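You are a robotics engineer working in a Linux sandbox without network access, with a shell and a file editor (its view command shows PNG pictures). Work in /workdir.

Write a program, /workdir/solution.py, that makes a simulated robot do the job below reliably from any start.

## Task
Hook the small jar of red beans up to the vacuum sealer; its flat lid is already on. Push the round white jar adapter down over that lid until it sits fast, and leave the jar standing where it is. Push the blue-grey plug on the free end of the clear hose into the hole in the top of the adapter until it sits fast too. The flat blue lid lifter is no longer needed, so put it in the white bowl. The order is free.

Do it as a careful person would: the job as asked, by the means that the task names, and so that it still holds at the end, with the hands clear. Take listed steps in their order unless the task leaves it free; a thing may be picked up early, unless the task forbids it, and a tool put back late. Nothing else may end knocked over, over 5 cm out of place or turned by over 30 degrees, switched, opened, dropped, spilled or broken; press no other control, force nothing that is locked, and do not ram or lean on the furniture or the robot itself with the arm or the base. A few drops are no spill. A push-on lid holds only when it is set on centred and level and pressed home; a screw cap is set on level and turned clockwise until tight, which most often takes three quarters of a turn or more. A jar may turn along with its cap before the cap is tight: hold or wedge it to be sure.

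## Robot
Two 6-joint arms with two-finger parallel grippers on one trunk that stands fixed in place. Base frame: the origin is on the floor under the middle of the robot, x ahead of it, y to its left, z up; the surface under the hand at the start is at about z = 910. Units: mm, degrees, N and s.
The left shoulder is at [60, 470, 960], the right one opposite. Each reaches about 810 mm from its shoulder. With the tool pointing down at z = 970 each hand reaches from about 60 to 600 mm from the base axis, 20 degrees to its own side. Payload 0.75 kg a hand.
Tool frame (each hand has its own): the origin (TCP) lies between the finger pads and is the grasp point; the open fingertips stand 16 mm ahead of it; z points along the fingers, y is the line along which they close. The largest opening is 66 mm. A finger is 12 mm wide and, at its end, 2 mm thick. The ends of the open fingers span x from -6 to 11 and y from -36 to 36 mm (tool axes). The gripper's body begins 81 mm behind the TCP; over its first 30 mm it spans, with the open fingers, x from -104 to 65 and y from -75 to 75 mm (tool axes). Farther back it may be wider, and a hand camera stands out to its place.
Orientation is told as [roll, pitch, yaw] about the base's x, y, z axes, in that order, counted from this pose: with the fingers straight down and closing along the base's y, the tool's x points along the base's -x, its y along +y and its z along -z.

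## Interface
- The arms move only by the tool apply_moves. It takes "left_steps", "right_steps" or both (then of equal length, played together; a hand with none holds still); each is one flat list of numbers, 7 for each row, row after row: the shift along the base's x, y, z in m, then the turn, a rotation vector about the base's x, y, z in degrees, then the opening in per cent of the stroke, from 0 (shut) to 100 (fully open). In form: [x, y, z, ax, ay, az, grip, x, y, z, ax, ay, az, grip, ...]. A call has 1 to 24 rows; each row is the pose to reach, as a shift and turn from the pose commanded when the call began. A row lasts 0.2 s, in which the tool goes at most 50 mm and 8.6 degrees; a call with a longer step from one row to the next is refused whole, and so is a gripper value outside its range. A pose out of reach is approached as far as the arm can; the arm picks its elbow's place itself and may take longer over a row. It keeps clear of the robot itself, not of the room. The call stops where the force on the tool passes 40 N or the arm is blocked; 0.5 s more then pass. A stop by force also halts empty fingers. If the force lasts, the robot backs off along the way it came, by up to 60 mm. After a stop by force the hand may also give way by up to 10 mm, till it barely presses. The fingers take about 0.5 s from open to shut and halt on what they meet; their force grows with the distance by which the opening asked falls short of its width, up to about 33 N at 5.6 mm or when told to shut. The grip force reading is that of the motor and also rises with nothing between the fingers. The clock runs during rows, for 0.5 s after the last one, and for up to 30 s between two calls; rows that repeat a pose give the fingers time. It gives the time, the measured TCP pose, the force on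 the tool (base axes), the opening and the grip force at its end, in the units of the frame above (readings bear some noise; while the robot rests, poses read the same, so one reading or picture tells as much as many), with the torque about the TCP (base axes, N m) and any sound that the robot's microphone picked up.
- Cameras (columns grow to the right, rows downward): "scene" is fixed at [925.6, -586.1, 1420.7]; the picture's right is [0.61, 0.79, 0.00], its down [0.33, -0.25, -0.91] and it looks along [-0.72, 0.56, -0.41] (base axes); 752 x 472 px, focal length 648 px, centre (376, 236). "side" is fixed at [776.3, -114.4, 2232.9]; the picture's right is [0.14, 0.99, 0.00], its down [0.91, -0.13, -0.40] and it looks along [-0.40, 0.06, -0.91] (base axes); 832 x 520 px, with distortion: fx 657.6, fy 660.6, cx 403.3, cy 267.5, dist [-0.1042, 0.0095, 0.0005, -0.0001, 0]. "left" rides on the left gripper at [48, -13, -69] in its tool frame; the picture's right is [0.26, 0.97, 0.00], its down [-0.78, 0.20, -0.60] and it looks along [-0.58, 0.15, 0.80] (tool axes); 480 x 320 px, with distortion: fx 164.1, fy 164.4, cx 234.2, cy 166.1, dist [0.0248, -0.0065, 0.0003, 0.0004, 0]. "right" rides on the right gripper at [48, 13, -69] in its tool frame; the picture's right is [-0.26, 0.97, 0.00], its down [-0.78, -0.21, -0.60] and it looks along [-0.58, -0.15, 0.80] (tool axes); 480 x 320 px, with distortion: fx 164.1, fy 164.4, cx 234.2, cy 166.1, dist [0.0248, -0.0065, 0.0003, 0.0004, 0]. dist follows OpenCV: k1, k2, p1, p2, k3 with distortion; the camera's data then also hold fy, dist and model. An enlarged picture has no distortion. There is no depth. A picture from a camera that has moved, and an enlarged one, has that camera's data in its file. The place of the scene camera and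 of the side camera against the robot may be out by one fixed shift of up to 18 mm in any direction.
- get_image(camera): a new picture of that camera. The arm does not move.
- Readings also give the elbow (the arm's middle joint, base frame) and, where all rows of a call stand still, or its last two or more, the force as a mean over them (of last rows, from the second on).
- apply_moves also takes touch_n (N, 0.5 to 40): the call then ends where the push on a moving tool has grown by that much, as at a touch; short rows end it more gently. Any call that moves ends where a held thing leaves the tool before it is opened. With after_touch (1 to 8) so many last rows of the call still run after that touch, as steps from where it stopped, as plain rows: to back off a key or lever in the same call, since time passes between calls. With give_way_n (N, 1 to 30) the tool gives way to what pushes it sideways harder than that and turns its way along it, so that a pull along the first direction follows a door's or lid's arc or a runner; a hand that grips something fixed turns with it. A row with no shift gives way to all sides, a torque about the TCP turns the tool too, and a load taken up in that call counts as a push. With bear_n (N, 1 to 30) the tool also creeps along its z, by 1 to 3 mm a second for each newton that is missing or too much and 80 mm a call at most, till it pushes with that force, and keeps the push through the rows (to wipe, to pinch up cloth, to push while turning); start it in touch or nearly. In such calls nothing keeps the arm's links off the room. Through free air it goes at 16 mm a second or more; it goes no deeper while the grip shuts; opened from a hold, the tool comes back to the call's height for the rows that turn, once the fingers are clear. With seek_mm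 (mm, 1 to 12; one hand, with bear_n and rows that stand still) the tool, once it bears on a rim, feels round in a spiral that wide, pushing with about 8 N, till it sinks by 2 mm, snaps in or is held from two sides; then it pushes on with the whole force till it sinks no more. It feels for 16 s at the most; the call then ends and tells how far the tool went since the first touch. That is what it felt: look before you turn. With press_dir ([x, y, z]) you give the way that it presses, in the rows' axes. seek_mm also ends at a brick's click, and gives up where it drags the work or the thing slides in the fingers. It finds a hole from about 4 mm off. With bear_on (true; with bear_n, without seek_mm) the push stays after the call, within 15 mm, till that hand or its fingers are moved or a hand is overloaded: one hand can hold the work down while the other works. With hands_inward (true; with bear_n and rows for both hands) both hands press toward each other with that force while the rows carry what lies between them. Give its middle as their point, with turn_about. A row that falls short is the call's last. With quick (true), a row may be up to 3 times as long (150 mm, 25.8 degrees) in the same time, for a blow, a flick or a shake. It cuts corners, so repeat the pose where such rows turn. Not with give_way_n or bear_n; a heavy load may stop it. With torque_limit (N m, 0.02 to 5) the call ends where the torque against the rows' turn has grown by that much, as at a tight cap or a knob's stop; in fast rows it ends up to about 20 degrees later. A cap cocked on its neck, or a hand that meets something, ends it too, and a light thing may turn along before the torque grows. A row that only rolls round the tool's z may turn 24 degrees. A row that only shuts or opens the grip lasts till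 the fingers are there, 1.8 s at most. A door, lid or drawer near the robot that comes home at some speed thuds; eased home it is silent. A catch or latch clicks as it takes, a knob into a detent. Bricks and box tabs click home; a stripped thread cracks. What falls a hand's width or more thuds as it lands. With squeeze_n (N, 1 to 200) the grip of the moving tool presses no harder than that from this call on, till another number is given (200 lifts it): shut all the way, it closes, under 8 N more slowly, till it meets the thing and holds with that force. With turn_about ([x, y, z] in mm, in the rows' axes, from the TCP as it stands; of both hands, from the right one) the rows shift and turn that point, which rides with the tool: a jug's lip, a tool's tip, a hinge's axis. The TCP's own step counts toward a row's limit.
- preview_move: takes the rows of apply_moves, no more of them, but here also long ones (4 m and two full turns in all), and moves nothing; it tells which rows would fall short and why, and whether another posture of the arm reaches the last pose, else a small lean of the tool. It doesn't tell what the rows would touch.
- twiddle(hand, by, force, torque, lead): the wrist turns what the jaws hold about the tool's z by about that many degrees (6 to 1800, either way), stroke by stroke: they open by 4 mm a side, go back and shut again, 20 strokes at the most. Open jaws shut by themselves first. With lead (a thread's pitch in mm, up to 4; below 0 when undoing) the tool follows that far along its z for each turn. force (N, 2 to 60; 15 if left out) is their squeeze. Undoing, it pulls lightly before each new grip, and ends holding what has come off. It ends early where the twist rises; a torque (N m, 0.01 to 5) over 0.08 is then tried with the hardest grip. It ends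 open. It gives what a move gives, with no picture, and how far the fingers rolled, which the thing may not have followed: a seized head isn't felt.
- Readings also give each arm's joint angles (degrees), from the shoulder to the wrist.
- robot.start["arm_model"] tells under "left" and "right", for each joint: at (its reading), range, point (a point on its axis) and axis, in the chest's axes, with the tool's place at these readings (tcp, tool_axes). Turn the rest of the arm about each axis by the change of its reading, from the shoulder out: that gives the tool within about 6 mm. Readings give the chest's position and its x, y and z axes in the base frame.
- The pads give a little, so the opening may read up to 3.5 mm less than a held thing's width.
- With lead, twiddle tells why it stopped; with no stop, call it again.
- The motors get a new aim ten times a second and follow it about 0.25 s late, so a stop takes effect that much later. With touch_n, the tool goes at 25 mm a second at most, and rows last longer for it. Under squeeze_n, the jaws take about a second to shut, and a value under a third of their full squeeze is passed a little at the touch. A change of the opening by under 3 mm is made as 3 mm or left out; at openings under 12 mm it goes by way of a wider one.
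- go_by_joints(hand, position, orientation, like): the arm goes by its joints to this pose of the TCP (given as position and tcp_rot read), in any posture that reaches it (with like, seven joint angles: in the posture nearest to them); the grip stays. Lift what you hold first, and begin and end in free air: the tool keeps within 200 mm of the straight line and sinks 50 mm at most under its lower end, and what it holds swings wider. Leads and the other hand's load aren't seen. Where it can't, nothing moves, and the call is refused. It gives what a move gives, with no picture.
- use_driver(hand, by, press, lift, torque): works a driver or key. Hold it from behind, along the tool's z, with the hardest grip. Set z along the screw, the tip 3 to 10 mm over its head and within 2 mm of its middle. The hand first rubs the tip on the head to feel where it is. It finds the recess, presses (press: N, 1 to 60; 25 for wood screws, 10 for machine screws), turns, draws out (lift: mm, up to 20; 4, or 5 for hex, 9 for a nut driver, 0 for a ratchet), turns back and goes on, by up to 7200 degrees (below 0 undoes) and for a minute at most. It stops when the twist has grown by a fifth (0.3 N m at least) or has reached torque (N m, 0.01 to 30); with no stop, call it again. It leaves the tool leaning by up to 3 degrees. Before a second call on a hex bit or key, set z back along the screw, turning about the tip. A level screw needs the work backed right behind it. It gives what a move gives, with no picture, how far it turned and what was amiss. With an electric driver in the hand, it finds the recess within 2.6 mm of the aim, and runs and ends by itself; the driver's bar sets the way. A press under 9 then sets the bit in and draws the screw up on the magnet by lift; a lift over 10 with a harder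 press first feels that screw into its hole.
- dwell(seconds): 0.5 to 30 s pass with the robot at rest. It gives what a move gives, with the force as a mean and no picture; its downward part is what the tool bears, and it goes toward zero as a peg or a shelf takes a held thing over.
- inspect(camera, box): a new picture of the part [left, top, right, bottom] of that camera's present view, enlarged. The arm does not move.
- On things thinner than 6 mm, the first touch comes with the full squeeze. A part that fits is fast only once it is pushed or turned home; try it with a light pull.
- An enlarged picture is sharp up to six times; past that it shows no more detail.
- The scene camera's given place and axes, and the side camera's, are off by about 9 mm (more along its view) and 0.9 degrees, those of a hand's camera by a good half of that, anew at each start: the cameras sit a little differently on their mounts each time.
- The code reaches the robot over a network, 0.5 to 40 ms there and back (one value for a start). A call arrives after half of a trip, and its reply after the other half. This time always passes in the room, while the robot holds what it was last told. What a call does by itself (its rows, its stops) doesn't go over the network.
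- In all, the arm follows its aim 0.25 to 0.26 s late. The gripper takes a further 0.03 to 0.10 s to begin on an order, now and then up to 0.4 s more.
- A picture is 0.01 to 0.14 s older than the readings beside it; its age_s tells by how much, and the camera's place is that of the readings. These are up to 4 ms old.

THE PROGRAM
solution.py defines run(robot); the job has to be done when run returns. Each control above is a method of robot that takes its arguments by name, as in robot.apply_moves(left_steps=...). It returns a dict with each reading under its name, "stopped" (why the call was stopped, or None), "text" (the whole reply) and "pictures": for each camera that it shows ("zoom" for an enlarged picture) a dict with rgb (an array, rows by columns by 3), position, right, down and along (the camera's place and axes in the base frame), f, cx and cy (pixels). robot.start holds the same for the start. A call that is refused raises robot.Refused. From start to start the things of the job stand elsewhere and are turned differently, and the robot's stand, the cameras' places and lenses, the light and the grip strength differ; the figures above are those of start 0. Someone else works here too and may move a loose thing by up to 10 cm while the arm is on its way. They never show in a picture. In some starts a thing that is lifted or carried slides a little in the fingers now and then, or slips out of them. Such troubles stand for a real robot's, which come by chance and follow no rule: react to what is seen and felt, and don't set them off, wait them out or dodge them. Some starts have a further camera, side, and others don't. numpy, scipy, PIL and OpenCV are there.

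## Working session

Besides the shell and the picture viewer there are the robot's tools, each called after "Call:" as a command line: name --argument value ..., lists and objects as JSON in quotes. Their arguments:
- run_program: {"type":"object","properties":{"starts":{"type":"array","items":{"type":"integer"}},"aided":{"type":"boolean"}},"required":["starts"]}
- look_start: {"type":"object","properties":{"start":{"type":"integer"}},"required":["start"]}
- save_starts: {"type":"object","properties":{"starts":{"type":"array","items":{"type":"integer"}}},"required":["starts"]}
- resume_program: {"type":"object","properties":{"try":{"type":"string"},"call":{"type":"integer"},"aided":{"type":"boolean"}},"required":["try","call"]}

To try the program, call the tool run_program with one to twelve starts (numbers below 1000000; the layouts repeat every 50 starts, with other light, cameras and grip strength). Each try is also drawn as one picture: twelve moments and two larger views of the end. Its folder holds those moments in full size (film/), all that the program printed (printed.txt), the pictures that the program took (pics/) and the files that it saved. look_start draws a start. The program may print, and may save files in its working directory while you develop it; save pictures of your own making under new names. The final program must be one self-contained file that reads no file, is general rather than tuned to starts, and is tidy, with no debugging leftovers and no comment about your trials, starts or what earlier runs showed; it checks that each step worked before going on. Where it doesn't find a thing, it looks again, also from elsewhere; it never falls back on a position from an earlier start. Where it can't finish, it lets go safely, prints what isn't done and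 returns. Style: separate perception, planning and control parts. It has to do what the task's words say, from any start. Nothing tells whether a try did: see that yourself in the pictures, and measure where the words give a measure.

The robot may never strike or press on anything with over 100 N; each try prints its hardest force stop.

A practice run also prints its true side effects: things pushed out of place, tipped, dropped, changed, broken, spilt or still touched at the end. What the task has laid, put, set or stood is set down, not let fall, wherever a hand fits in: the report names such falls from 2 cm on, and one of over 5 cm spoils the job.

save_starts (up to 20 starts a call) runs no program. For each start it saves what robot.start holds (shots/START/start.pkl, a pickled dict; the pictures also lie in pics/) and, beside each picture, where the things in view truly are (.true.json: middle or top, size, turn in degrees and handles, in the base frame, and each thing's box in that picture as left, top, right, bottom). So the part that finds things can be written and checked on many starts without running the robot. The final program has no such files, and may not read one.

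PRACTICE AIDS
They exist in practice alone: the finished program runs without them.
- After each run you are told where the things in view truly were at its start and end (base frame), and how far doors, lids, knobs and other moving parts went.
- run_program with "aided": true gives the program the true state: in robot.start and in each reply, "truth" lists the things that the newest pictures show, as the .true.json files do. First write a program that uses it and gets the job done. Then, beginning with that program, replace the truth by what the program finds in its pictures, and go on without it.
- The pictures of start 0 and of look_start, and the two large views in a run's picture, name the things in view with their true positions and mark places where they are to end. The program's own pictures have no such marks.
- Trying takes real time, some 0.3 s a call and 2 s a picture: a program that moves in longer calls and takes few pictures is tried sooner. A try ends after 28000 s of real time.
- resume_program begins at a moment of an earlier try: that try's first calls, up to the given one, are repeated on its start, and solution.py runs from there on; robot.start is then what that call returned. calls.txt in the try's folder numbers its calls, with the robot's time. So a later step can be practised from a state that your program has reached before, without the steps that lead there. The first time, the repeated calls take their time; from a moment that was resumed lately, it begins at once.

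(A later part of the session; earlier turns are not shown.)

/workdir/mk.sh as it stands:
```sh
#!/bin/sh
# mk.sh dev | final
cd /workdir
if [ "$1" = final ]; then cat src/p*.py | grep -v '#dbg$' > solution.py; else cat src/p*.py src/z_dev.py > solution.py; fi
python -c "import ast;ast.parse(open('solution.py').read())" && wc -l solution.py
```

View /workdir/runs/037_start226/film.png

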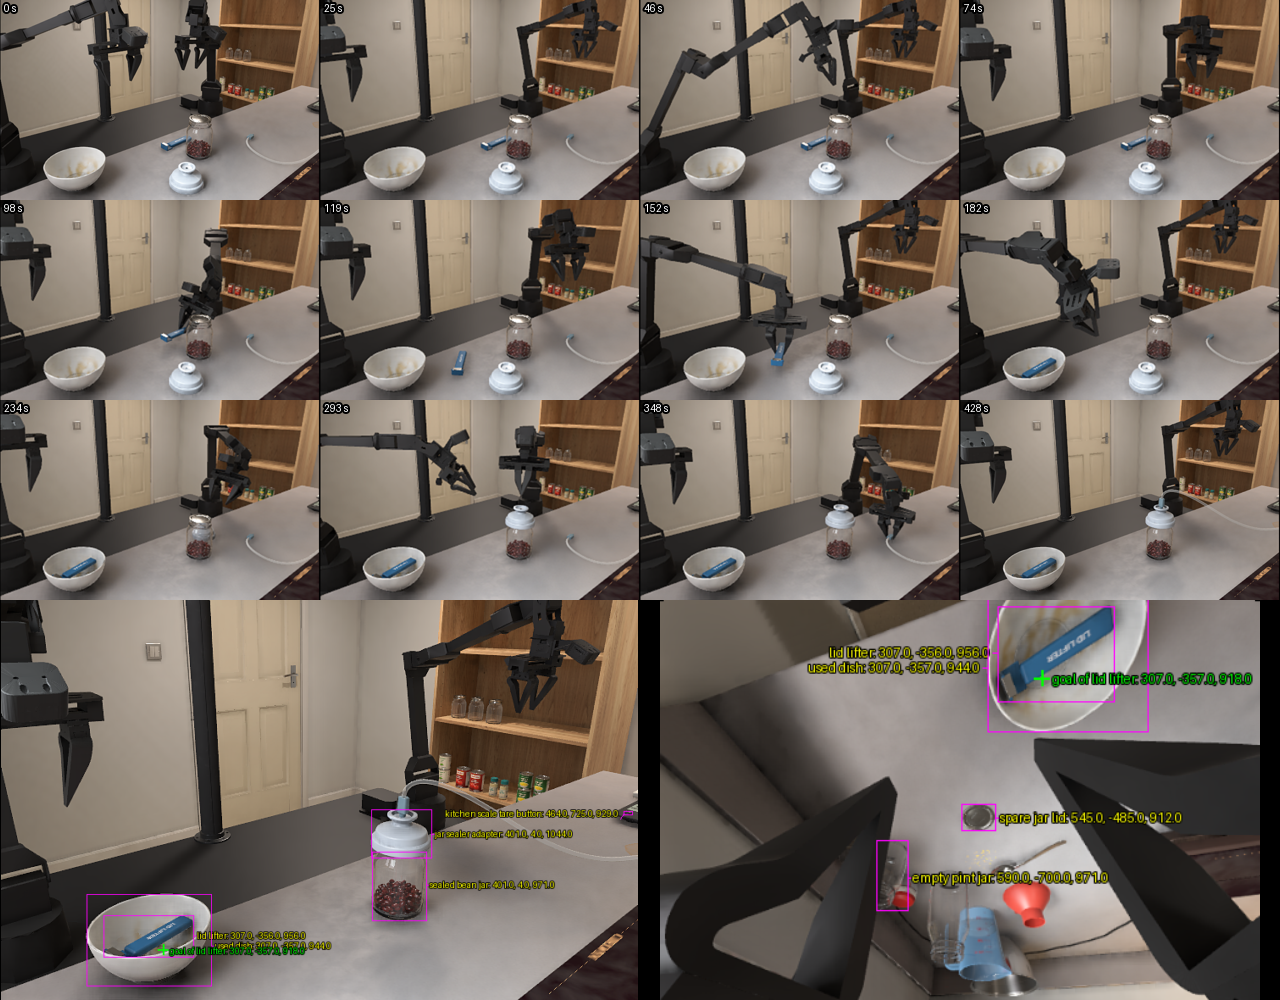

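View /workdir/runs/037_start237/film.png

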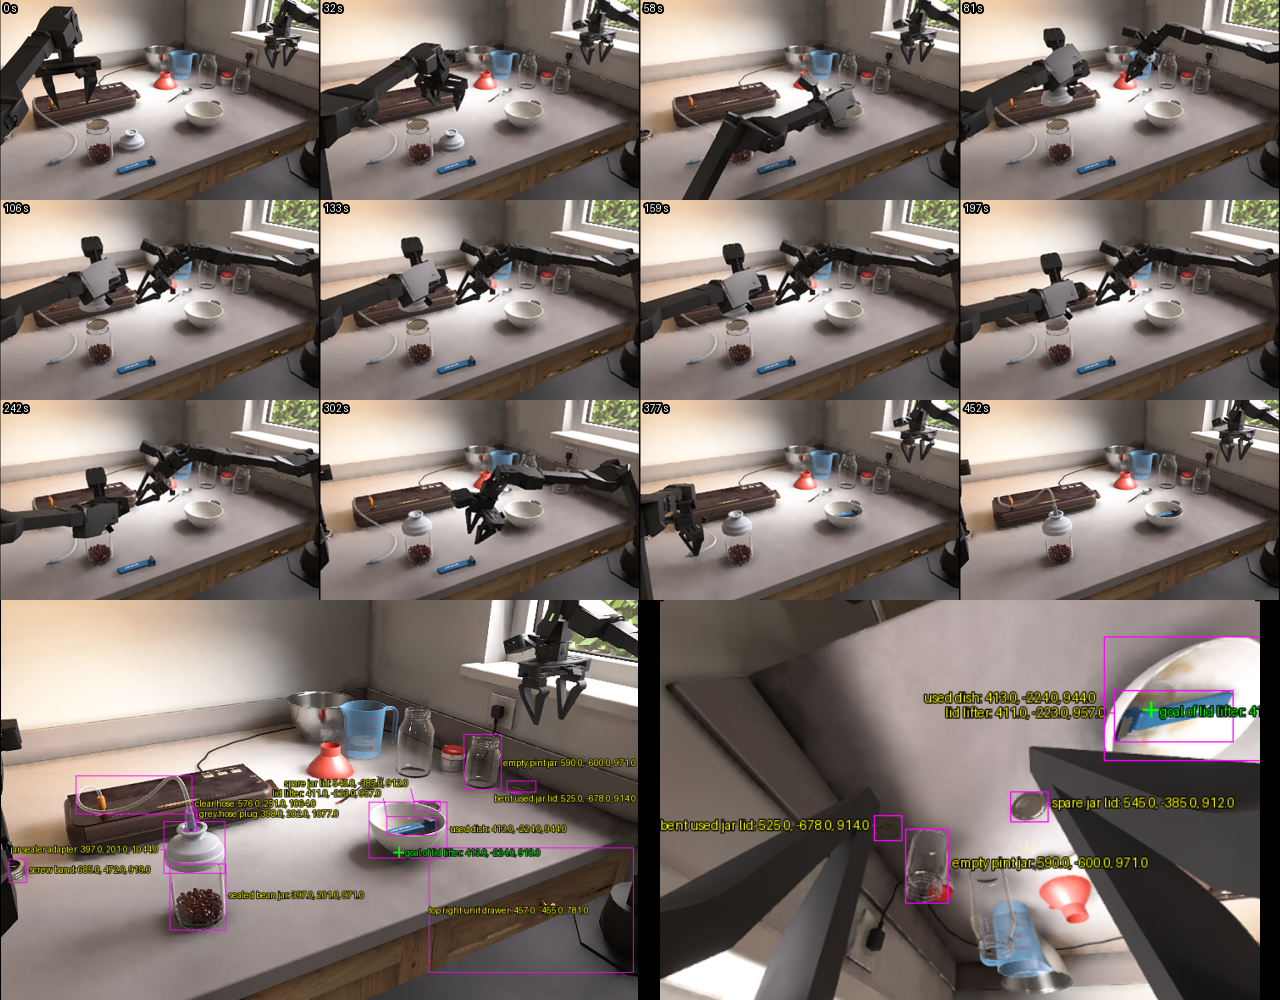

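Call:
run_program --starts '[304,306,308,310,314,318,321,333,341,346]'

```text
start 304: the program ran to its end; ended at 412 s after 226 calls; force stops 0; side effects: none; picture: runs/038_start304/film.png
truly, at the start (base frame, mm): sealed bean jar middle [482.0, 137.0, 971.0], turned 36.0 degrees; jar sealer adapter middle [451.0, -66.0, 936.0], turned -25.0 degrees; lid lifter middle [352.0, -124.0, 919.0], turned -78.0 degrees; used dish top [401.0, -316.0, 918.0], turned -73.0 degrees; sealed bean jar lid middle [482.0, 137.0, 1032.0], turned -34.0 degrees; used dish middle [401.0, -316.0, 944.0], turned -73.0 degrees; grey hose plug middle [442.0, 289.0, 916.0], turned -78.0 degrees; clear hose middle [609.0, 240.0, 956.0]
truly, at the end (base frame, mm): sealed bean jar middle [483.0, 137.0, 971.0], turned 36.0 degrees; jar sealer adapter middle [483.0, 137.0, 1044.0], turned -24.0 degrees; lid lifter middle [402.0, -319.0, 957.0], turned -80.0 degrees; used dish top [403.0, -320.0, 918.0], turned -73.0 degrees; used dish middle [403.0, -320.0, 944.0], turned -73.0 degrees; spare jar lid middle [545.0, -435.0, 912.0], turned -50.0 degrees; grey hose plug middle [483.0, 137.0, 1077.0], turned 86.0 degrees; empty pint jar middle [590.0, -650.0, 971.0], turned -80.0 degrees; sealed bean jar lid middle [483.0, 137.0, 1032.0], turned -33.0 degrees; bent used jar lid middle [525.0, -728.0, 914.0], turned 110.0 degrees; clear hose middle [624.0, 190.0, 1056.0]
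truly, parts that move: top right unit drawer slides from 0 (shut) to 475 (open) mm: 0 at the start, 0 to 0 on the way, 0 at the end; sealer lock lever turns from 0 (shut) to 75 (open) degrees: 0 at the start, 0 to 0 on the way, -0 at the end; sealer lid turns from 0 (shut) to 100 (open) degrees: -0 at the start, -0 to -0 on the way, -0 at the end; stop button slides from 0 (shut) to 2 (open) mm: -0 at the start, -0 to -0 on the way, -0 at the end; seal button slides from 0 (shut) to 2 (open) mm: -0 at the start, -0 to -0 on the way, -0 at the end; vacuum button slides from 0 (shut) to 2 (open) mm: -0 at the start, -0 to -0 on the way, -0 at the end; dehydrator timer dial turns from 0 (shut) to 270 (open) degrees: 0 at the start, 0 to 0 on the way, 0 at the end; second right unit drawer slides from 0 (shut) to 475 (open) mm: 0 at the start, 0 to 0 on the way, 0 at the end

start 306: the program ran to its end; ended at 391 s after 238 calls; force stops 0; side effects: none; picture: runs/038_start306/film.png
truly, at the start (base frame, mm): sealed bean jar middle [316.0, 62.0, 971.0], turned -122.0 degrees; jar sealer adapter middle [477.0, -65.0, 936.0], turned -67.0 degrees; lid lifter middle [275.0, -87.0, 919.0], turned -61.0 degrees; used dish top [320.0, -292.0, 918.0], turned -8.0 degrees; sealed bean jar lid middle [316.0, 62.0, 1032.0], turned 168.0 degrees; used dish middle [320.0, -292.0, 944.0], turned -8.0 degrees; grey hose plug middle [442.0, 239.0, 916.0], turned -78.0 degrees; kitchen scale tare button middle [464.0, 725.0, 929.0], slid to -0.0 (shut 0.0, open 2.0); dehydrator timer dial middle [661.0, 675.0, 1020.0], turned to 0.0 degrees (shut 0.0, open 270.0)
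truly, at the end (base frame, mm): sealed bean jar middle [316.0, 61.0, 971.0], turned -122.0 degrees; jar sealer adapter middle [316.0, 61.0, 1044.0], turned -64.0 degrees; lid lifter middle [321.0, -292.0, 956.0], turned -75.0 degrees; used dish top [321.0, -293.0, 918.0], turned -8.0 degrees; used dish middle [321.0, -293.0, 944.0], turned -8.0 degrees; spare jar lid middle [545.0, -485.0, 912.0], turned -50.0 degrees; kitchen scale tare button middle [464.0, 725.0, 929.0], slid to -0.0 (shut 0.0, open 2.0); empty pint jar middle [590.0, -700.0, 971.0], turned -80.0 degrees; clear hose middle [523.0, 126.0, 1068.0]; grey hose plug middle [316.0, 61.0, 1077.0], turned 75.0 degrees; dehydrator timer dial middle [661.0, 675.0, 1020.0], turned to 0.0 degrees (shut 0.0, open 270.0); sealed bean jar lid middle [316.0, 61.0, 1032.0], turned 169.0 degrees
truly, parts that move: kitchen scale tare button slides from 0 (shut) to 2 (open) mm: -0 at the start, -0 to -0 on the way, -0 at the end; dehydrator timer dial turns from 0 (shut) to 270 (open) degrees: 0 at the start, 0 to 0 on the way, 0 at the end; top right unit drawer slides from 0 (shut) to 475 (open) mm: 0 at the start, 0 to 0 on the way, 0 at the end; sealer lock lever turns from 0 (shut) to 75 (open) degrees: 0 at the start, 0 to 0 on the way, 0 at the end; sealer lid turns from 0 (shut) to 100 (open) degrees: -0 at the start, -0 to -0 on the way, -0 at the end; right middle cupboard door turns from 0 (shut) to 108 (open) degrees: 0 at the start, 0 to 0 on the way, 0 at the end; second right unit drawer slides from 0 (shut) to 475 (open) mm: 0 at the start, 0 to 0 on the way, 0 at the end

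start 308: the program ran to its end; ended at 327 s after 219 calls; force stops 0; side effects: none; picture: runs/038_start308/film.png
truly, at the start (base frame, mm): sealed bean jar middle [302.0, 95.0, 971.0], turned 20.0 degrees; jar sealer adapter middle [467.0, -47.0, 936.0], turned -58.0 degrees; lid lifter middle [307.0, -14.0, 919.0], turned -149.0 degrees; used dish top [426.0, -238.0, 918.0], turned 132.0 degrees; sealed bean jar lid middle [302.0, 95.0, 1032.0], turned -50.0 degrees; grey hose plug middle [442.0, 289.0, 916.0], turned -78.0 degrees; used dish middle [426.0, -238.0, 944.0], turned 132.0 degrees; spare jar lid middle [545.0, -435.0, 912.0], turned -50.0 degrees; clear hose middle [609.0, 240.0, 956.0]; empty pint jar middle [590.0, -650.0, 971.0], turned -80.0 degrees; top right unit drawer middle [457.0, -505.0, 781.0], slid to 0.0 (shut 0.0, open 475.0); bent used jar lid middle [525.0, -728.0, 914.0], turned 110.0 degrees
truly, at the end (base frame, mm): sealed bean jar middle [302.0, 95.0, 971.0], turned 20.0 degrees; jar sealer adapter middle [303.0, 95.0, 1045.0], turned -52.0 degrees; lid lifter middle [429.0, -236.0, 956.0], turned -149.0 degrees; used dish top [428.0, -236.0, 918.0], turned 132.0 degrees; spare jar lid middle [545.0, -435.0, 912.0], turned -50.0 degrees; used dish middle [428.0, -236.0, 944.0], turned 132.0 degrees; clear hose middle [513.0, 167.0, 1066.0]; empty pint jar middle [590.0, -650.0, 971.0], turned -80.0 degrees; grey hose plug middle [304.0, 96.0, 1077.0], turned 74.0 degrees; sealed bean jar lid middle [303.0, 95.0, 1032.0], turned -49.0 degrees; top right unit drawer middle [457.0, -505.0, 781.0], slid to 0.0 (shut 0.0, open 475.0); bent used jar lid middle [525.0, -728.0, 914.0], turned 110.0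 degrees; kitchen scale tare button middle [464.0, 775.0, 929.0], slid to -0.0 (shut 0.0, open 2.0)
truly, parts that move: top right unit drawer slides from 0 (shut) to 475 (open) mm: 0 at the start, 0 to 0 on the way, 0 at the end; kitchen scale tare button slides from 0 (shut) to 2 (open) mm: -0 at the start, -0 to -0 on the way, -0 at the end; sealer lock lever turns from 0 (shut) to 75 (open) degrees: 0 at the start, 0 to 0 on the way, 0 at the end; sealer lid turns from 0 (shut) to 100 (open) degrees: -0 at the start, -0 to -0 on the way, -0 at the end; stop button slides from 0 (shut) to 2 (open) mm: -0 at the start, -0 to -0 on the way, -0 at the end; seal button slides from 0 (shut) to 2 (open) mm: -0 at the start, -0 to -0 on the way, -0 at the end; vacuum button slides from 0 (shut) to 2 (open) mm: -0 at the start, -0 to -0 on the way, -0 at the end; right middle cupboard door turns from 0 (shut) to 108 (open) degrees: 0 at the start, 0 to 0 on the way, 0 at the end

start 310: the program ran to its end; ended at 324 s after 195 calls; force stops 0; side effects: none; picture: runs/038_start310/film.png
truly, at the start (base frame, mm): sealed bean jar middle [381.0, 115.0, 971.0], turned -161.0 degrees; jar sealer adapter middle [521.0, 29.0, 936.0], turned -14.0 degrees; lid lifter middle [352.0, -108.0, 919.0], turned 6.0 degrees; used dish top [462.0, -257.0, 918.0], turned 90.0 degrees; sealed bean jar lid middle [381.0, 115.0, 1032.0], turned 130.0 degrees; used dish middle [462.0, -257.0, 944.0], turned 90.0 degrees; grey hose plug middle [492.0, 289.0, 916.0], turned -78.0 degrees
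truly, at the end (base frame, mm): sealed bean jar middle [381.0, 115.0, 971.0], turned -161.0 degrees; jar sealer adapter middle [381.0, 115.0, 1044.0], turned -9.0 degrees; lid lifter middle [462.0, -258.0, 956.0], turned 6.0 degrees; used dish top [462.0, -257.0, 918.0], turned 90.0 degrees; used dish middle [462.0, -257.0, 944.0], turned 90.0 degrees; grey hose plug middle [382.0, 115.0, 1077.0], turned 75.0 degrees; spare jar lid middle [595.0, -435.0, 912.0], turned -50.0 degrees; sealed bean jar lid middle [381.0, 115.0, 1032.0], turned 131.0 degrees; clear hose middle [586.0, 182.0, 1069.0]; empty pint jar middle [640.0, -650.0, 971.0], turned -80.0 degrees; top right unit drawer middle [507.0, -505.0, 781.0], slid to 0.0 (shut 0.0, open 475.0); kitchen scale tare button middle [514.0, 775.0, 929.0], slid to -0.0 (shut 0.0, open 2.0); bent used jar lid middle [575.0, -728.0, 914.0], turned 110.0 degrees
truly, parts that move: kitchen scale tare button slides from 0 (shut) to 2 (open) mm: -0 at the start, -0 to -0 on the way, -0 at the end; top right unit drawer slides from 0 (shut) to 475 (open) mm: 0 at the start, 0 to 0 on the way, 0 at the end; sealer lock lever turns from 0 (shut) to 75 (open) degrees: 0 at the start, 0 to 0 on the way, -0 at the end; sealer lid turns from 0 (shut) to 100 (open) degrees: -0 at the start, -0 to -0 on the way, -0 at the end; right middle cupboard door turns from 0 (shut) to 108 (open) degrees: 0 at the start, 0 to 0 on the way, 0 at the end; seal button slides from 0 (shut) to 2 (open) mm: -0 at the start, -0 to -0 on the way, -0 at the end; second right unit drawer slides from 0 (shut) to 475 (open) mm: 0 at the start, 0 to 0 on the way, 0 at the end; vacuum button slides from 0 (shut) to 2 (open) mm: -0 at the start, -0 to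 -0 on the way, -0 at the end

start 314: the program ran to its end; ended at 331 s after 205 calls; force stops 0; side effects: none; picture: runs/038_start314/film.png
truly, at the start (base frame, mm): sealed bean jar middle [310.0, 61.0, 971.0], turned 144.0 degrees; jar sealer adapter middle [495.0, -103.0, 936.0], turned 101.0 degrees; lid lifter middle [272.0, -194.0, 919.0], turned 116.0 degrees; used dish top [390.0, -364.0, 918.0], turned -160.0 degrees; sealed bean jar lid middle [310.0, 61.0, 1032.0], turned 74.0 degrees; used dish middle [390.0, -364.0, 944.0], turned -160.0 degrees; grey hose plug middle [442.0, 239.0, 916.0], turned -78.0 degrees; clear hose middle [609.0, 190.0, 956.0]
truly, at the end (base frame, mm): sealed bean jar middle [311.0, 60.0, 971.0], turned 144.0 degrees; jar sealer adapter middle [311.0, 60.0, 1044.0], turned 88.0 degrees; lid lifter middle [390.0, -364.0, 957.0], turned 102.0 degrees; used dish top [389.0, -363.0, 918.0], turned -160.0 degrees; used dish middle [389.0, -363.0, 944.0], turned -160.0 degrees; spare jar lid middle [545.0, -485.0, 912.0], turned -50.0 degrees; kitchen scale tare button middle [464.0, 725.0, 929.0], slid to -0.0 (shut 0.0, open 2.0); empty pint jar middle [590.0, -700.0, 971.0], turned -80.0 degrees; clear hose middle [520.0, 126.0, 1067.0]; grey hose plug middle [311.0, 60.0, 1077.0], turned 74.0 degrees; dehydrator timer dial middle [661.0, 675.0, 1020.0], turned to 0.0 degrees (shut 0.0, open 270.0); sealed bean jar lid middle [311.0, 60.0, 1032.0], turned 75.0 degrees
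truly, parts that move: kitchen scale tare button slides from 0 (shut) to 2 (open) mm: -0 at the start, -0 to -0 on the way, -0 at the end; dehydrator timer dial turns from 0 (shut) to 270 (open) degrees: 0 at the start, 0 to 0 on the way, 0 at the end; top right unit drawer slides from 0 (shut) to 475 (open) mm: 0 at the start, 0 to 0 on the way, 0 at the end; sealer lock lever turns from 0 (shut) to 75 (open) degrees: 0 at the start, 0 to 0 on the way, 0 at the end; sealer lid turns from 0 (shut) to 100 (open) degrees: -0 at the start, -0 to -0 on the way, -0 at the end; stop button slides from 0 (shut) to 2 (open) mm: -0 at the start, -0 to -0 on the way, -0 at the end; seal button slides from 0 (shut) to 2 (open) mm: -0 at the start, -0 to -0 on the way, -0 at the end; vacuum button slides from 0 (shut) to 2 (open) mm: -0 at the start, -0 to -0 on the way, -0 at the end

start 318: the program ran to its end; ended at 482 s after 297 calls; force stops 0; side effects: none; picture: runs/038_start318/film.png
truly, at the start (base frame, mm): sealed bean jar middle [311.0, 128.0, 971.0], turned 65.0 degrees; jar sealer adapter middle [469.0, -2.0, 936.0], turned -136.0 degrees; lid lifter middle [279.0, -135.0, 919.0], turned 12.0 degrees; used dish top [397.0, -315.0, 918.0], turned 7.0 degrees; sealed bean jar lid middle [311.0, 128.0, 1032.0], turned -5.0 degrees; grey hose plug middle [442.0, 239.0, 916.0], turned -78.0 degrees; used dish middle [397.0, -315.0, 944.0], turned 7.0 degrees; clear hose middle [609.0, 190.0, 956.0]
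truly, at the end (base frame, mm): sealed bean jar middle [311.0, 127.0, 971.0], turned 65.0 degrees; jar sealer adapter middle [311.0, 127.0, 1044.0], turned -137.0 degrees; lid lifter middle [397.0, -313.0, 956.0], turned 13.0 degrees; used dish top [398.0, -314.0, 918.0], turned 6.0 degrees; used dish middle [398.0, -314.0, 944.0], turned 6.0 degrees; spare jar lid middle [545.0, -485.0, 912.0], turned -50.0 degrees; grey hose plug middle [312.0, 128.0, 1077.0], turned 73.0 degrees; sealed bean jar lid middle [311.0, 127.0, 1032.0], turned -4.0 degrees; kitchen scale tare button middle [464.0, 725.0, 929.0], slid to -0.0 (shut 0.0, open 2.0); clear hose middle [525.0, 162.0, 1069.0]; empty pint jar middle [590.0, -700.0, 971.0], turned -80.0 degrees; dehydrator timer dial middle [661.0, 675.0, 1020.0], turned to 0.0 degrees (shut 0.0, open 270.0)
truly, parts that move: kitchen scale tare button slides from 0 (shut) to 2 (open) mm: -0 at the start, -0 to -0 on the way, -0 at the end; dehydrator timer dial turns from 0 (shut) to 270 (open) degrees: 0 at the start, 0 to 0 on the way, 0 at the end; top right unit drawer slides from 0 (shut) to 475 (open) mm: 0 at the start, 0 to 0 on the way, 0 at the end; sealer lock lever turns from 0 (shut) to 75 (open) degrees: 0 at the start, 0 to 0 on the way, -0 at the end; sealer lid turns from 0 (shut) to 100 (open) degrees: -0 at the start, -0 to -0 on the way, -0 at the end; vacuum button slides from 0 (shut) to 2 (open) mm: -0 at the start, -0 to -0 on the way, -0 at the end; seal button slides from 0 (shut) to 2 (open) mm: -0 at the start, -0 to -0 on the way, -0 at the end; stop button slides from 0 (shut) to 2 (open) mm: -0 at the start, -0 to -0 on the way, -0 at the end
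Trouble: the adapter and the jar were not both seen

start 321: the program ran to its end; ended at 441 s after 264 calls; force stops 0; side effects: none; picture: runs/038_start321/film.png
truly, at the start (base frame, mm): sealed bean jar middle [446.0, 169.0, 971.0], turned 170.0 degrees; jar sealer adapter middle [461.0, 24.0, 936.0], turned 72.0 degrees; lid lifter middle [332.0, -8.0, 919.0], turned -139.0 degrees; used dish top [313.0, -281.0, 918.0], turned -54.0 degrees; sealed bean jar lid middle [446.0, 169.0, 1032.0], turned 100.0 degrees; used dish middle [313.0, -281.0, 944.0], turned -54.0 degrees; grey hose plug middle [442.0, 289.0, 916.0], turned -78.0 degrees; spare jar lid middle [545.0, -435.0, 912.0], turned -50.0 degrees; clear hose middle [609.0, 240.0, 956.0]; empty pint jar middle [590.0, -650.0, 971.0], turned -80.0 degrees; top right unit drawer middle [457.0, -505.0, 781.0], slid to 0.0 (shut 0.0, open 475.0); bent used jar lid middle [525.0, -728.0, 914.0], turned 110.0 degrees
truly, at the end (base frame, mm): sealed bean jar middle [446.0, 167.0, 971.0], turned 170.0 degrees; jar sealer adapter middle [446.0, 167.0, 1044.0], turned 55.0 degrees; lid lifter middle [313.0, -280.0, 956.0], turned -142.0 degrees; used dish top [313.0, -281.0, 918.0], turned -54.0 degrees; used dish middle [313.0, -281.0, 944.0], turned -54.0 degrees; grey hose plug middle [446.0, 167.0, 1077.0], turned 77.0 degrees; spare jar lid middle [545.0, -435.0, 912.0], turned -50.0 degrees; sealed bean jar lid middle [446.0, 167.0, 1032.0], turned 102.0 degrees; empty pint jar middle [590.0, -650.0, 971.0], turned -80.0 degrees; clear hose middle [602.0, 202.0, 1059.0]; bent used jar lid middle [525.0, -728.0, 914.0], turned 110.0 degrees; top right unit drawer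 middle [457.0, -505.0, 781.0], slid to 0.0 (shut 0.0, open 475.0); kitchen scale tare button middle [464.0, 775.0, 929.0], slid to -0.0 (shut 0.0, open 2.0)
truly, parts that move: top right unit drawer slides from 0 (shut) to 475 (open) mm: 0 at the start, 0 to 0 on the way, 0 at the end; kitchen scale tare button slides from 0 (shut) to 2 (open) mm: -0 at the start, -0 to -0 on the way, -0 at the end; sealer lid turns from 0 (shut) to 100 (open) degrees: -0 at the start, -0 to -0 on the way, -0 at the end; sealer lock lever turns from 0 (shut) to 75 (open) degrees: 0 at the start, 0 to 0 on the way, -0 at the end; right middle cupboard door turns from 0 (shut) to 108 (open) degrees: 0 at the start, 0 to 0 on the way, 0 at the end; vacuum button slides from 0 (shut) to 2 (open) mm: -0 at the start, -0 to -0 on the way, -0 at the end; seal button slides from 0 (shut) to 2 (open) mm: -0 at the start, -0 to -0 on the way, -0 at the end; stop button slides from 0 (shut) to 2 (open) mm: -0 at the start, -0 to -0 on the way, -0 at the end

start 333: the program ran to its end; ended at 363 s after 235 calls; force stops 0; side effects: none; picture: runs/038_start333/film.png
truly, at the start (base frame, mm): sealed bean jar middle [399.0, 273.0, 971.0], turned -124.0 degrees; jar sealer adapter middle [483.0, -42.0, 936.0], turned -1.0 degrees; lid lifter middle [353.0, 8.0, 919.0], turned -113.0 degrees; used dish top [524.0, -301.0, 918.0], turned 3.0 degrees; sealed bean jar lid middle [399.0, 273.0, 1032.0], turned 166.0 degrees; grey hose plug middle [492.0, 289.0, 916.0], turned -78.0 degrees; used dish middle [524.0, -301.0, 944.0], turned 3.0 degrees; clear hose middle [659.0, 240.0, 956.0]
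truly, at the end (base frame, mm): sealed bean jar middle [399.0, 274.0, 971.0], turned -125.0 degrees; jar sealer adapter middle [399.0, 274.0, 1044.0], turned -2.0 degrees; lid lifter middle [524.0, -301.0, 957.0], turned -114.0 degrees; used dish top [524.0, -301.0, 918.0], turned 3.0 degrees; grey hose plug middle [399.0, 274.0, 1077.0], turned 76.0 degrees; sealed bean jar lid middle [399.0, 274.0, 1032.0], turned 167.0 degrees; used dish middle [524.0, -301.0, 944.0], turned 3.0 degrees; clear hose middle [597.0, 258.0, 1069.0]; spare jar lid middle [595.0, -435.0, 912.0], turned -50.0 degrees; empty pint jar middle [640.0, -650.0, 971.0], turned -80.0 degrees; top right unit drawer middle [507.0, -505.0, 781.0], slid to 0.0 (shut 0.0, open 475.0); kitchen scale tare button middle [514.0, 775.0, 929.0], slid to -0.0 (shut 0.0, open 2.0); bent used jar lid middle [575.0, -728.0, 914.0], turned 110.0 degrees
truly, parts that move: top right unit drawer slides from 0 (shut) to 475 (open) mm: 0 at the start, 0 to 0 on the way, 0 at the end; sealer lock lever turns from 0 (shut) to 75 (open) degrees: 0 at the start, 0 to 0 on the way, -0 at the end; sealer lid turns from 0 (shut) to 100 (open) degrees: -0 at the start, -0 to -0 on the way, -0 at the end; stop button slides from 0 (shut) to 2 (open) mm: -0 at the start, -0 to -0 on the way, -0 at the end; seal button slides from 0 (shut) to 2 (open) mm: -0 at the start, -0 to -0 on the way, -0 at the end; vacuum button slides from 0 (shut) to 2 (open) mm: -0 at the start, -0 to -0 on the way, -0 at the end; right middle cupboard door turns from 0 (shut) to 108 (open) degrees: 0 at the start, 0 to 0 on the way, 0 at the end; second right unit drawer slides from 0 (shut) to 475 (open) mm: 0 at the start, 0 to 0 on the way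, 0 at the end

start 341: the program ran to its end; ended at 378 s after 232 calls; force stops 0; side effects: none; picture: runs/038_start341/film.png
truly, at the start (base frame, mm): sealed bean jar middle [476.0, 257.0, 971.0], turned 150.0 degrees; jar sealer adapter middle [484.0, 57.0, 936.0], turned -54.0 degrees; lid lifter middle [284.0, 52.0, 919.0], turned 171.0 degrees; used dish top [425.0, -151.0, 918.0], turned 39.0 degrees; sealed bean jar lid middle [476.0, 257.0, 1032.0], turned 80.0 degrees; grey hose plug middle [442.0, 389.0, 916.0], turned -78.0 degrees; empty pint jar middle [590.0, -550.0, 971.0], turned -80.0 degrees; bent used jar lid middle [525.0, -628.0, 914.0], turned 110.0 degrees; spare jar lid middle [545.0, -335.0, 912.0], turned -50.0 degrees; clear hose middle [609.0, 340.0, 956.0]; used dish middle [425.0, -151.0, 944.0], turned 39.0 degrees; top right unit drawer middle [457.0, -405.0, 781.0], slid to 0.0 (shut 0.0, open 475.0); vacuum sealer plug middle [680.0, -688.0, 1052.0], turned 180.0 degrees
truly, at the end (base frame, mm): sealed bean jar middle [475.0, 257.0, 971.0], turned 150.0 degrees; jar sealer adapter middle [475.0, 257.0, 1044.0], turned -46.0 degrees; lid lifter middle [424.0, -151.0, 956.0], turned 171.0 degrees; used dish top [424.0, -151.0, 918.0], turned 39.0 degrees; grey hose plug middle [475.0, 257.0, 1077.0], turned 94.0 degrees; sealed bean jar lid middle [475.0, 257.0, 1032.0], turned 81.0 degrees; empty pint jar middle [590.0, -550.0, 971.0], turned -80.0 degrees; clear hose middle [620.0, 300.0, 1056.0]; spare jar lid middle [545.0, -335.0, 912.0], turned -50.0 degrees; bent used jar lid middle [525.0, -628.0, 914.0], turned 110.0 degrees; used dish middle [424.0, -151.0, 944.0], turned 39.0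 degrees; vacuum sealer plug middle [680.0, -688.0, 1052.0], turned 180.0 degrees
truly, parts that move: top right unit drawer slides from 0 (shut) to 475 (open) mm: 0 at the start, 0 to 0 on the way, 0 at the end; sealer lock lever turns from 0 (shut) to 75 (open) degrees: 0 at the start, 0 to 0 on the way, -0 at the end; dial turns from 0 (shut) to 355 (open) degrees: 0 at the start, 0 to 0 on the way, 0 at the end; sealer lid turns from 0 (shut) to 100 (open) degrees: -0 at the start, -0 to -0 on the way, -0 at the end; vacuum button slides from 0 (shut) to 2 (open) mm: -0 at the start, -0 to -0 on the way, -0 at the end; seal button slides from 0 (shut) to 2 (open) mm: -0 at the start, -0 to -0 on the way, -0 at the end; right middle cupboard door turns from 0 (shut) to 108 (open) degrees: 0 at the start, 0 to 0 on the way, 0 at the end; stop button slides from 0 (shut) to 2 (open) mm: -0 at the start, -0 to -0 on the way, -0 at the end

start 346: the program ran to its end; ended at 375 s after 226 calls; force stops 0; side effects: none; picture: runs/038_start346/film.png
truly, at the start (base frame, mm): sealed bean jar middle [411.0, 184.0, 971.0], turned -171.0 degrees; jar sealer adapter middle [541.0, 91.0, 936.0], turned 177.0 degrees; lid lifter middle [448.0, -22.0, 919.0], turned -175.0 degrees; used dish top [471.0, -220.0, 918.0], turned 99.0 degrees; sealed bean jar lid middle [411.0, 184.0, 1032.0], turned 119.0 degrees; grey hose plug middle [492.0, 289.0, 916.0], turned -78.0 degrees; used dish middle [471.0, -220.0, 944.0], turned 99.0 degrees; spare jar lid middle [595.0, -435.0, 912.0], turned -50.0 degrees; clear hose middle [659.0, 240.0, 956.0]; empty pint jar middle [640.0, -650.0, 971.0], turned -80.0 degrees; top right unit drawer middle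 [507.0, -505.0, 781.0], slid to 0.0 (shut 0.0, open 475.0); bent used jar lid middle [575.0, -728.0, 914.0], turned 110.0 degrees
truly, at the end (base frame, mm): sealed bean jar middle [411.0, 184.0, 971.0], turned -171.0 degrees; jar sealer adapter middle [411.0, 184.0, 1044.0], turned 177.0 degrees; lid lifter middle [470.0, -220.0, 957.0], turned -175.0 degrees; used dish top [471.0, -220.0, 918.0], turned 99.0 degrees; grey hose plug middle [411.0, 184.0, 1077.0], turned 83.0 degrees; sealed bean jar lid middle [411.0, 184.0, 1032.0], turned 120.0 degrees; used dish middle [471.0, -220.0, 944.0], turned 99.0 degrees; spare jar lid middle [595.0, -435.0, 912.0], turned -50.0 degrees; clear hose middle [605.0, 217.0, 1068.0]; empty pint jar middle [640.0, -650.0, 971.0], turned -80.0 degrees; top right unit drawer middle [507.0, -505.0, 781.0], slid to 0.0 (shut 0.0, open 475.0); kitchen scale tare button middle [514.0, 775.0, 929.0], slid to -0.0 (shut 0.0, open 2.0); bent used jar lid middle [575.0, -728.0, 914.0], turned 110.0 degrees
truly, parts that move: top right unit drawer slides from 0 (shut) to 475 (open) mm: 0 at the start, 0 to 0 on the way, 0 at the end; kitchen scale tare button slides from 0 (shut) to 2 (open) mm: -0 at the start, -0 to -0 on the way, -0 at the end; sealer lock lever turns from 0 (shut) to 75 (open) degrees: 0 at the start, 0 to 0 on the way, -0 at the end; sealer lid turns from 0 (shut) to 100 (open) degrees: -0 at the start, -0 to -0 on the way, -0 at the end; vacuum button slides from 0 (shut) to 2 (open) mm: -0 at the start, -0 to -0 on the way, -0 at the end; seal button slides from 0 (shut) to 2 (open) mm: -0 at the start, -0 to -0 on the way, -0 at the end; stop button slides from 0 (shut) to 2 (open) mm: -0 at the start, -0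 to -0 on the way, -0 at the end; second right unit drawer slides from 0 (shut) to 475 (open) mm: 0 at the start, 0 to 0 on the way, 0 at the end
```

```bash
cd /workdir; for d in runs/038_*; do echo "$d: $(cat $d/printed.txt)"; cmp $d/solution.py solution.py; done
```

```text
runs/038_start304: 
runs/038_start306: 
runs/038_start308: 
runs/038_start310: 
runs/038_start314: 
runs/038_start318: Trouble: the adapter and the jar were not both seen
runs/038_start321: 
runs/038_start333: 
runs/038_start341: 
runs/038_start346: 
```

View /workdir/runs/038_start308/film.png

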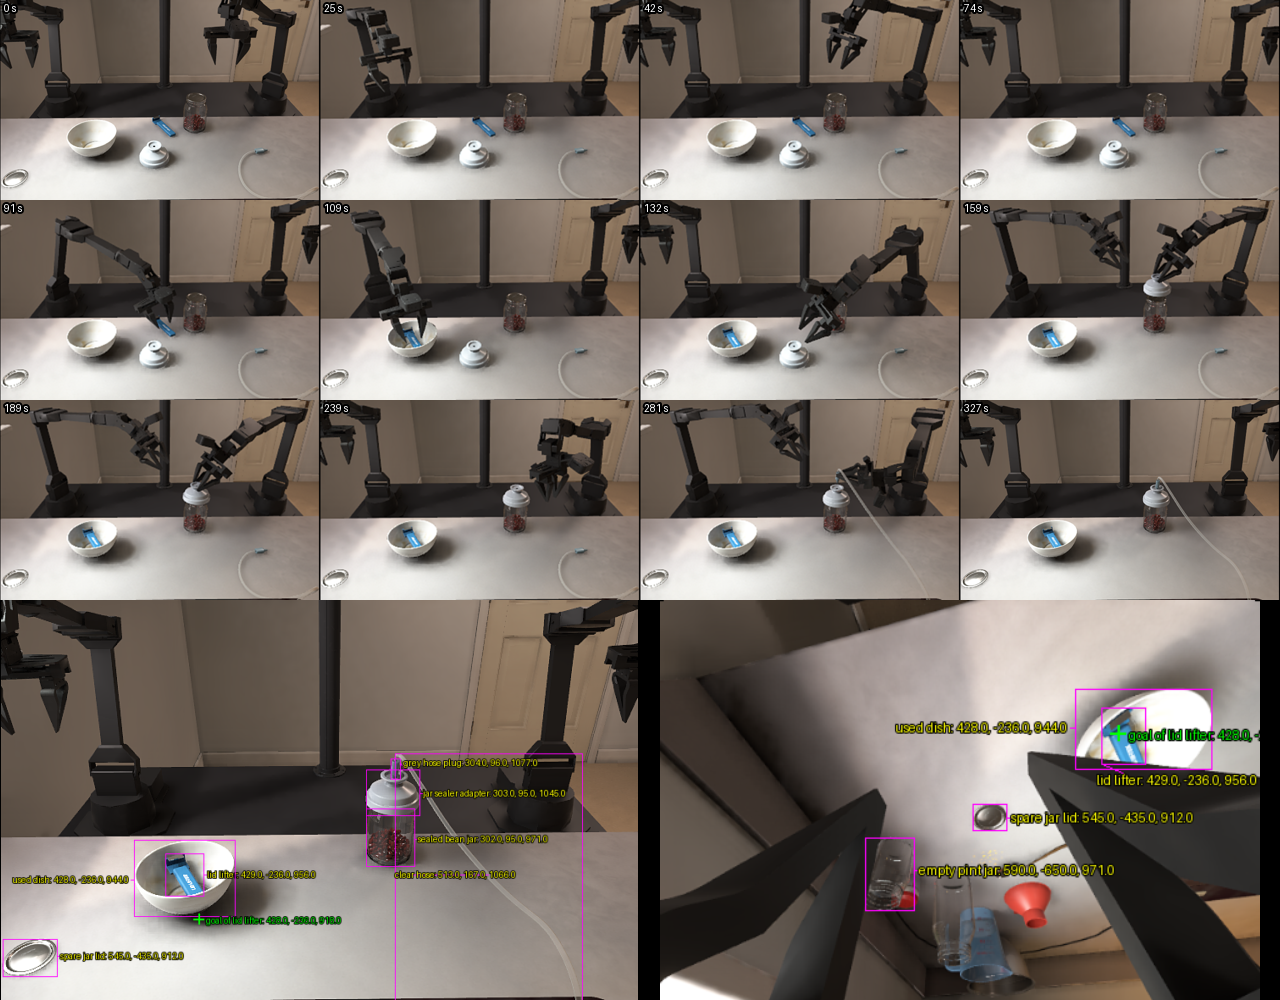

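View /workdir/runs/038_start318/film.png

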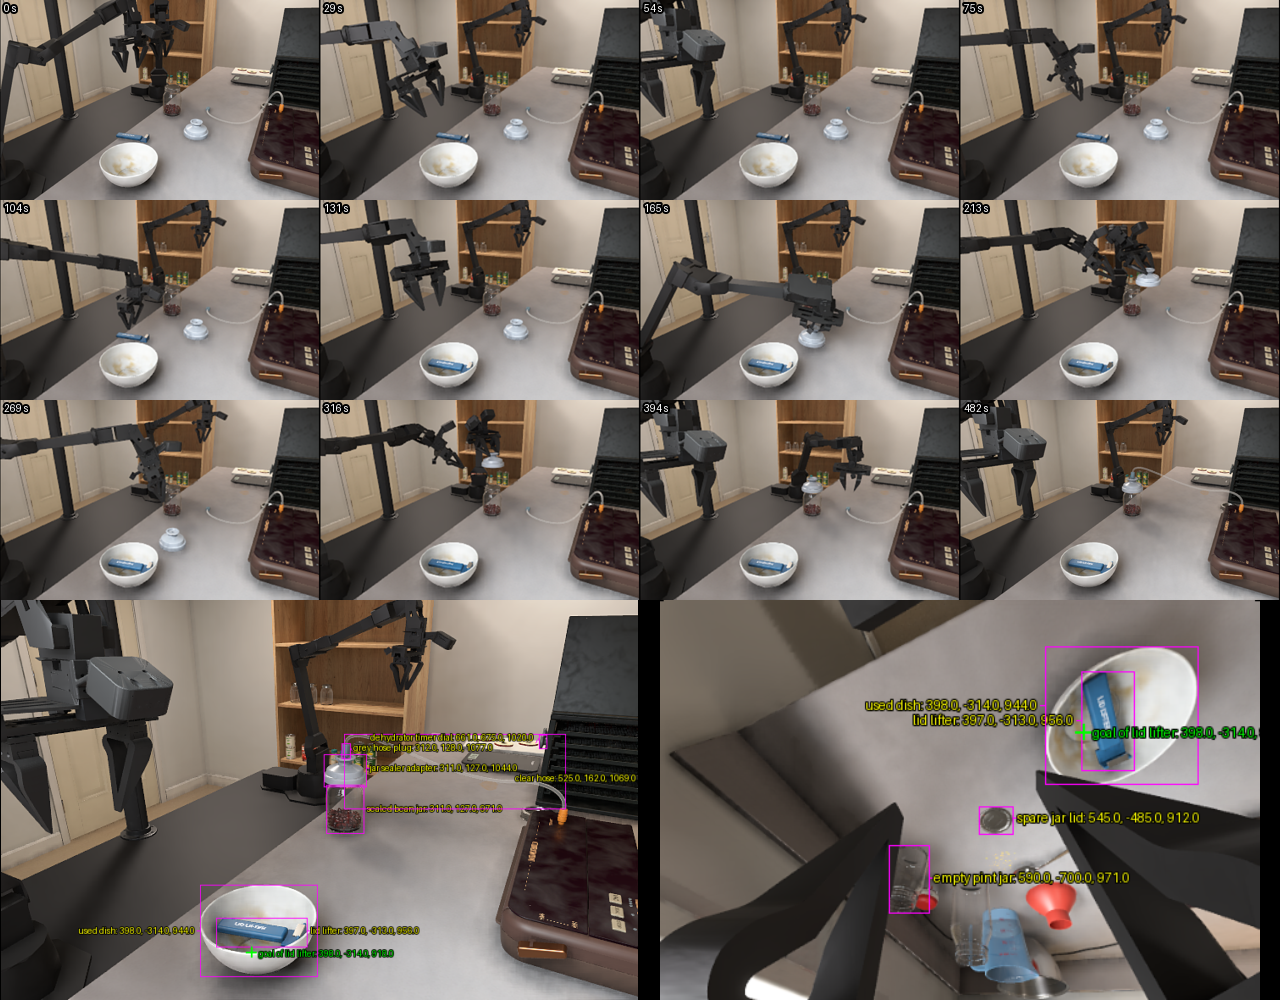

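```bash
cd /workdir && cp solution.py solution_final_038.py && ./mk.sh dev && cat src/z_dev.py tools/d.sh
```

```text
1980 solution.py


# ---- development tail
import pickle, time, traceback
np.set_printoptions(precision=1, suppress=True, linewidth=220)
NAMES = {CAPPED_JAR: 'jar sealer adapter', JAR: 'sealed bean jar', ADAPTER: 'jar sealer adapter', BOWL: 'used dish', LIFTER: 'lid lifter', PLUG: 'grey hose plug'}
class Dev:
    n = 0; shown = {}; truth = {}; log = []; fits = []; st = {}; t = 0; lines = []
class Proxy:
    def __init__(s, robot):
        s._r = robot; s.start = robot.start; s.Refused = robot.Refused; s._take(robot.start)
    def _take(s, r):
        for t in r.get('truth', []):
            if 'centre' in t: Dev.truth[t['name']] = t
        Dev.st.update({k: v for k, v in r.items() if k.startswith(('left_', 'right_'))}); Dev.t = r.get('time_s', Dev.t)
    def __getattr__(s, name):
        def call(**kw):
            r = getattr(s._r, name)(**kw); Dev.n += 1; s._take(r)
            Dev.log.append(dict(n=Dev.n, name=name, tag='', kw=kw, r=r, st=dict(Dev.st), truth=dict(Dev.truth)))
            for l in r['text'].split('\n'):
                if l.startswith(('heard', 'stopped')) or 'out of reach' in l or 'leant' in l: dbg('>>', l[:200])
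            return r
        return call
def dbg(*a): Dev.lines.append(' '.join(str(x) for x in ('%3d %4.0fs' % (Dev.n, Dev.t), *a)))
def keep_fit(cam, view, name, model, fit):
    Dev.fits.append(dict(n=Dev.n, cam=cam.name, kind=name, pose=(fit.pose.p, fit.pose.R), support=fit.support, seen=fit.seen,
                         view=(view.pose.p, view.pose.R), hidden=np.packbits(view.hidden), opening=Dev.st.get(cam.name + '_opening')))
def true_centre(kind):
    t = Dev.truth.get(NAMES[kind]); return None if t is None else np.array(t['centre']) + [0, 0, 62 * (kind is JAR)]
def truth_line():
    out = []
    for k in (JAR, ADAPTER, PLUG, LIFTER, BOWL):
        if NAMES[k] in Dev.truth:
            s = '%s%s t%s' % (k.name[:2], np.array(Dev.truth[NAMES[k]]['centre']).astype(int), Dev.truth[NAMES[k]].get('tilt'))
            if Dev.shown.get(k) != s: out.append(s); Dev.shown[k] = s
    return ' '.join(out)
def dbg_pose(tag, kind, pose, fit=None):
    c = true_centre(kind)
    dbg(tag, kind.name, pose.at(kind.middle), 'err', None if c is None else pose.at(kind.middle) - c,
        ('head %.0f pitch %.0f roll %.0f' % (heading_of(pose.axis), 90 - angle_between(pose.axis, UP), heading_of(lying(heading_of(pose.axis)).T @ pose.R[:, 0])) if kind.long else 'tilt %.1f' % angle_between(pose.axis, UP)),
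        '' if fit is None else 'sup %.2f seen %.2f' % (fit.support, fit.seen))
def dbg_report(w, r):
    f = [x for x in Dev.fits[-2:] if x['cam'] == w.camera.name]
    dbg('      ', w.camera.name, None if r is None else '%s ax %s sd %s over %s' % (r.pose.p, np.degrees(r.pose.axis[:2]), np.sqrt(np.diag(r.spread))[:3], w.overshoot), ' '.join('%s %.2f/%.2f' % (x['kind'][:7], x['support'], x['seen']) for x in f))
def dbg_gap(g, gap):
    a, b = true_centre(g.seat.kind), true_centre(g.seat.base)
    dbg('   GAP', gap.p, 'ax', np.degrees(gap.axis[:2]), 'true', None if a is None or b is None else a - b - gap.R @ g.seat.kind.middle + g.seat.base.middle - g.seat.frame.p,
        'tilt', Dev.truth.get(NAMES[g.seat.kind], {}).get('tilt'), 'F', Dev.st['left_ft_force'], 'op', Dev.st['left_opening'])
def dbg_hold(arm, fit):
    g = GRIPS[arm.load].point; h = fit and arm.pose.inverse() * fit.pose
    dbg('hold', arm.load.name, arm.hold.at(g), fit and 'moved %s turned %s sup %.2f seen %.2f' % (h.at(g) - arm.hold.at(g), turn_vector(h.R @ arm.hold.R.T), fit.support, fit.seen))
def dbg_look(job, tag):
    if Dev.truth: job.link.call('get_image', camera='side' if 'side' in job.cameras else 'scene'); dbg(tag, truth_line())
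_run = run
def run(robot):
    t0 = time.process_time()
    try: _run(Proxy(robot))
    except Exception: Dev.lines.append(traceback.format_exc()); print(traceback.format_exc()[-600:])
    finally:
        dbg('END cpu %.0f' % (time.process_time() - t0)); print(Dev.lines[-1])
        open('dbg.txt', 'w').write('\n'.join(Dev.lines) + '\n'); pickle.dump(Dev.log, open('log.pkl', 'wb')); pickle.dump(Dev.fits, open('fits.pkl', 'wb'))
#!/bin/sh
# d.sh RUN [from] [to]: short debug log
grep -v -E '^ *[0-9]+ +[0-9]+s {4,}(move|right|scene|left|side)' runs/$1/dbg.txt | awk -v a=${2:-0} -v b=${3:-99999} '$1>=a && $1<=b' | sed -E 's/ +/ /g' | cut -c1-${4:-150}
```

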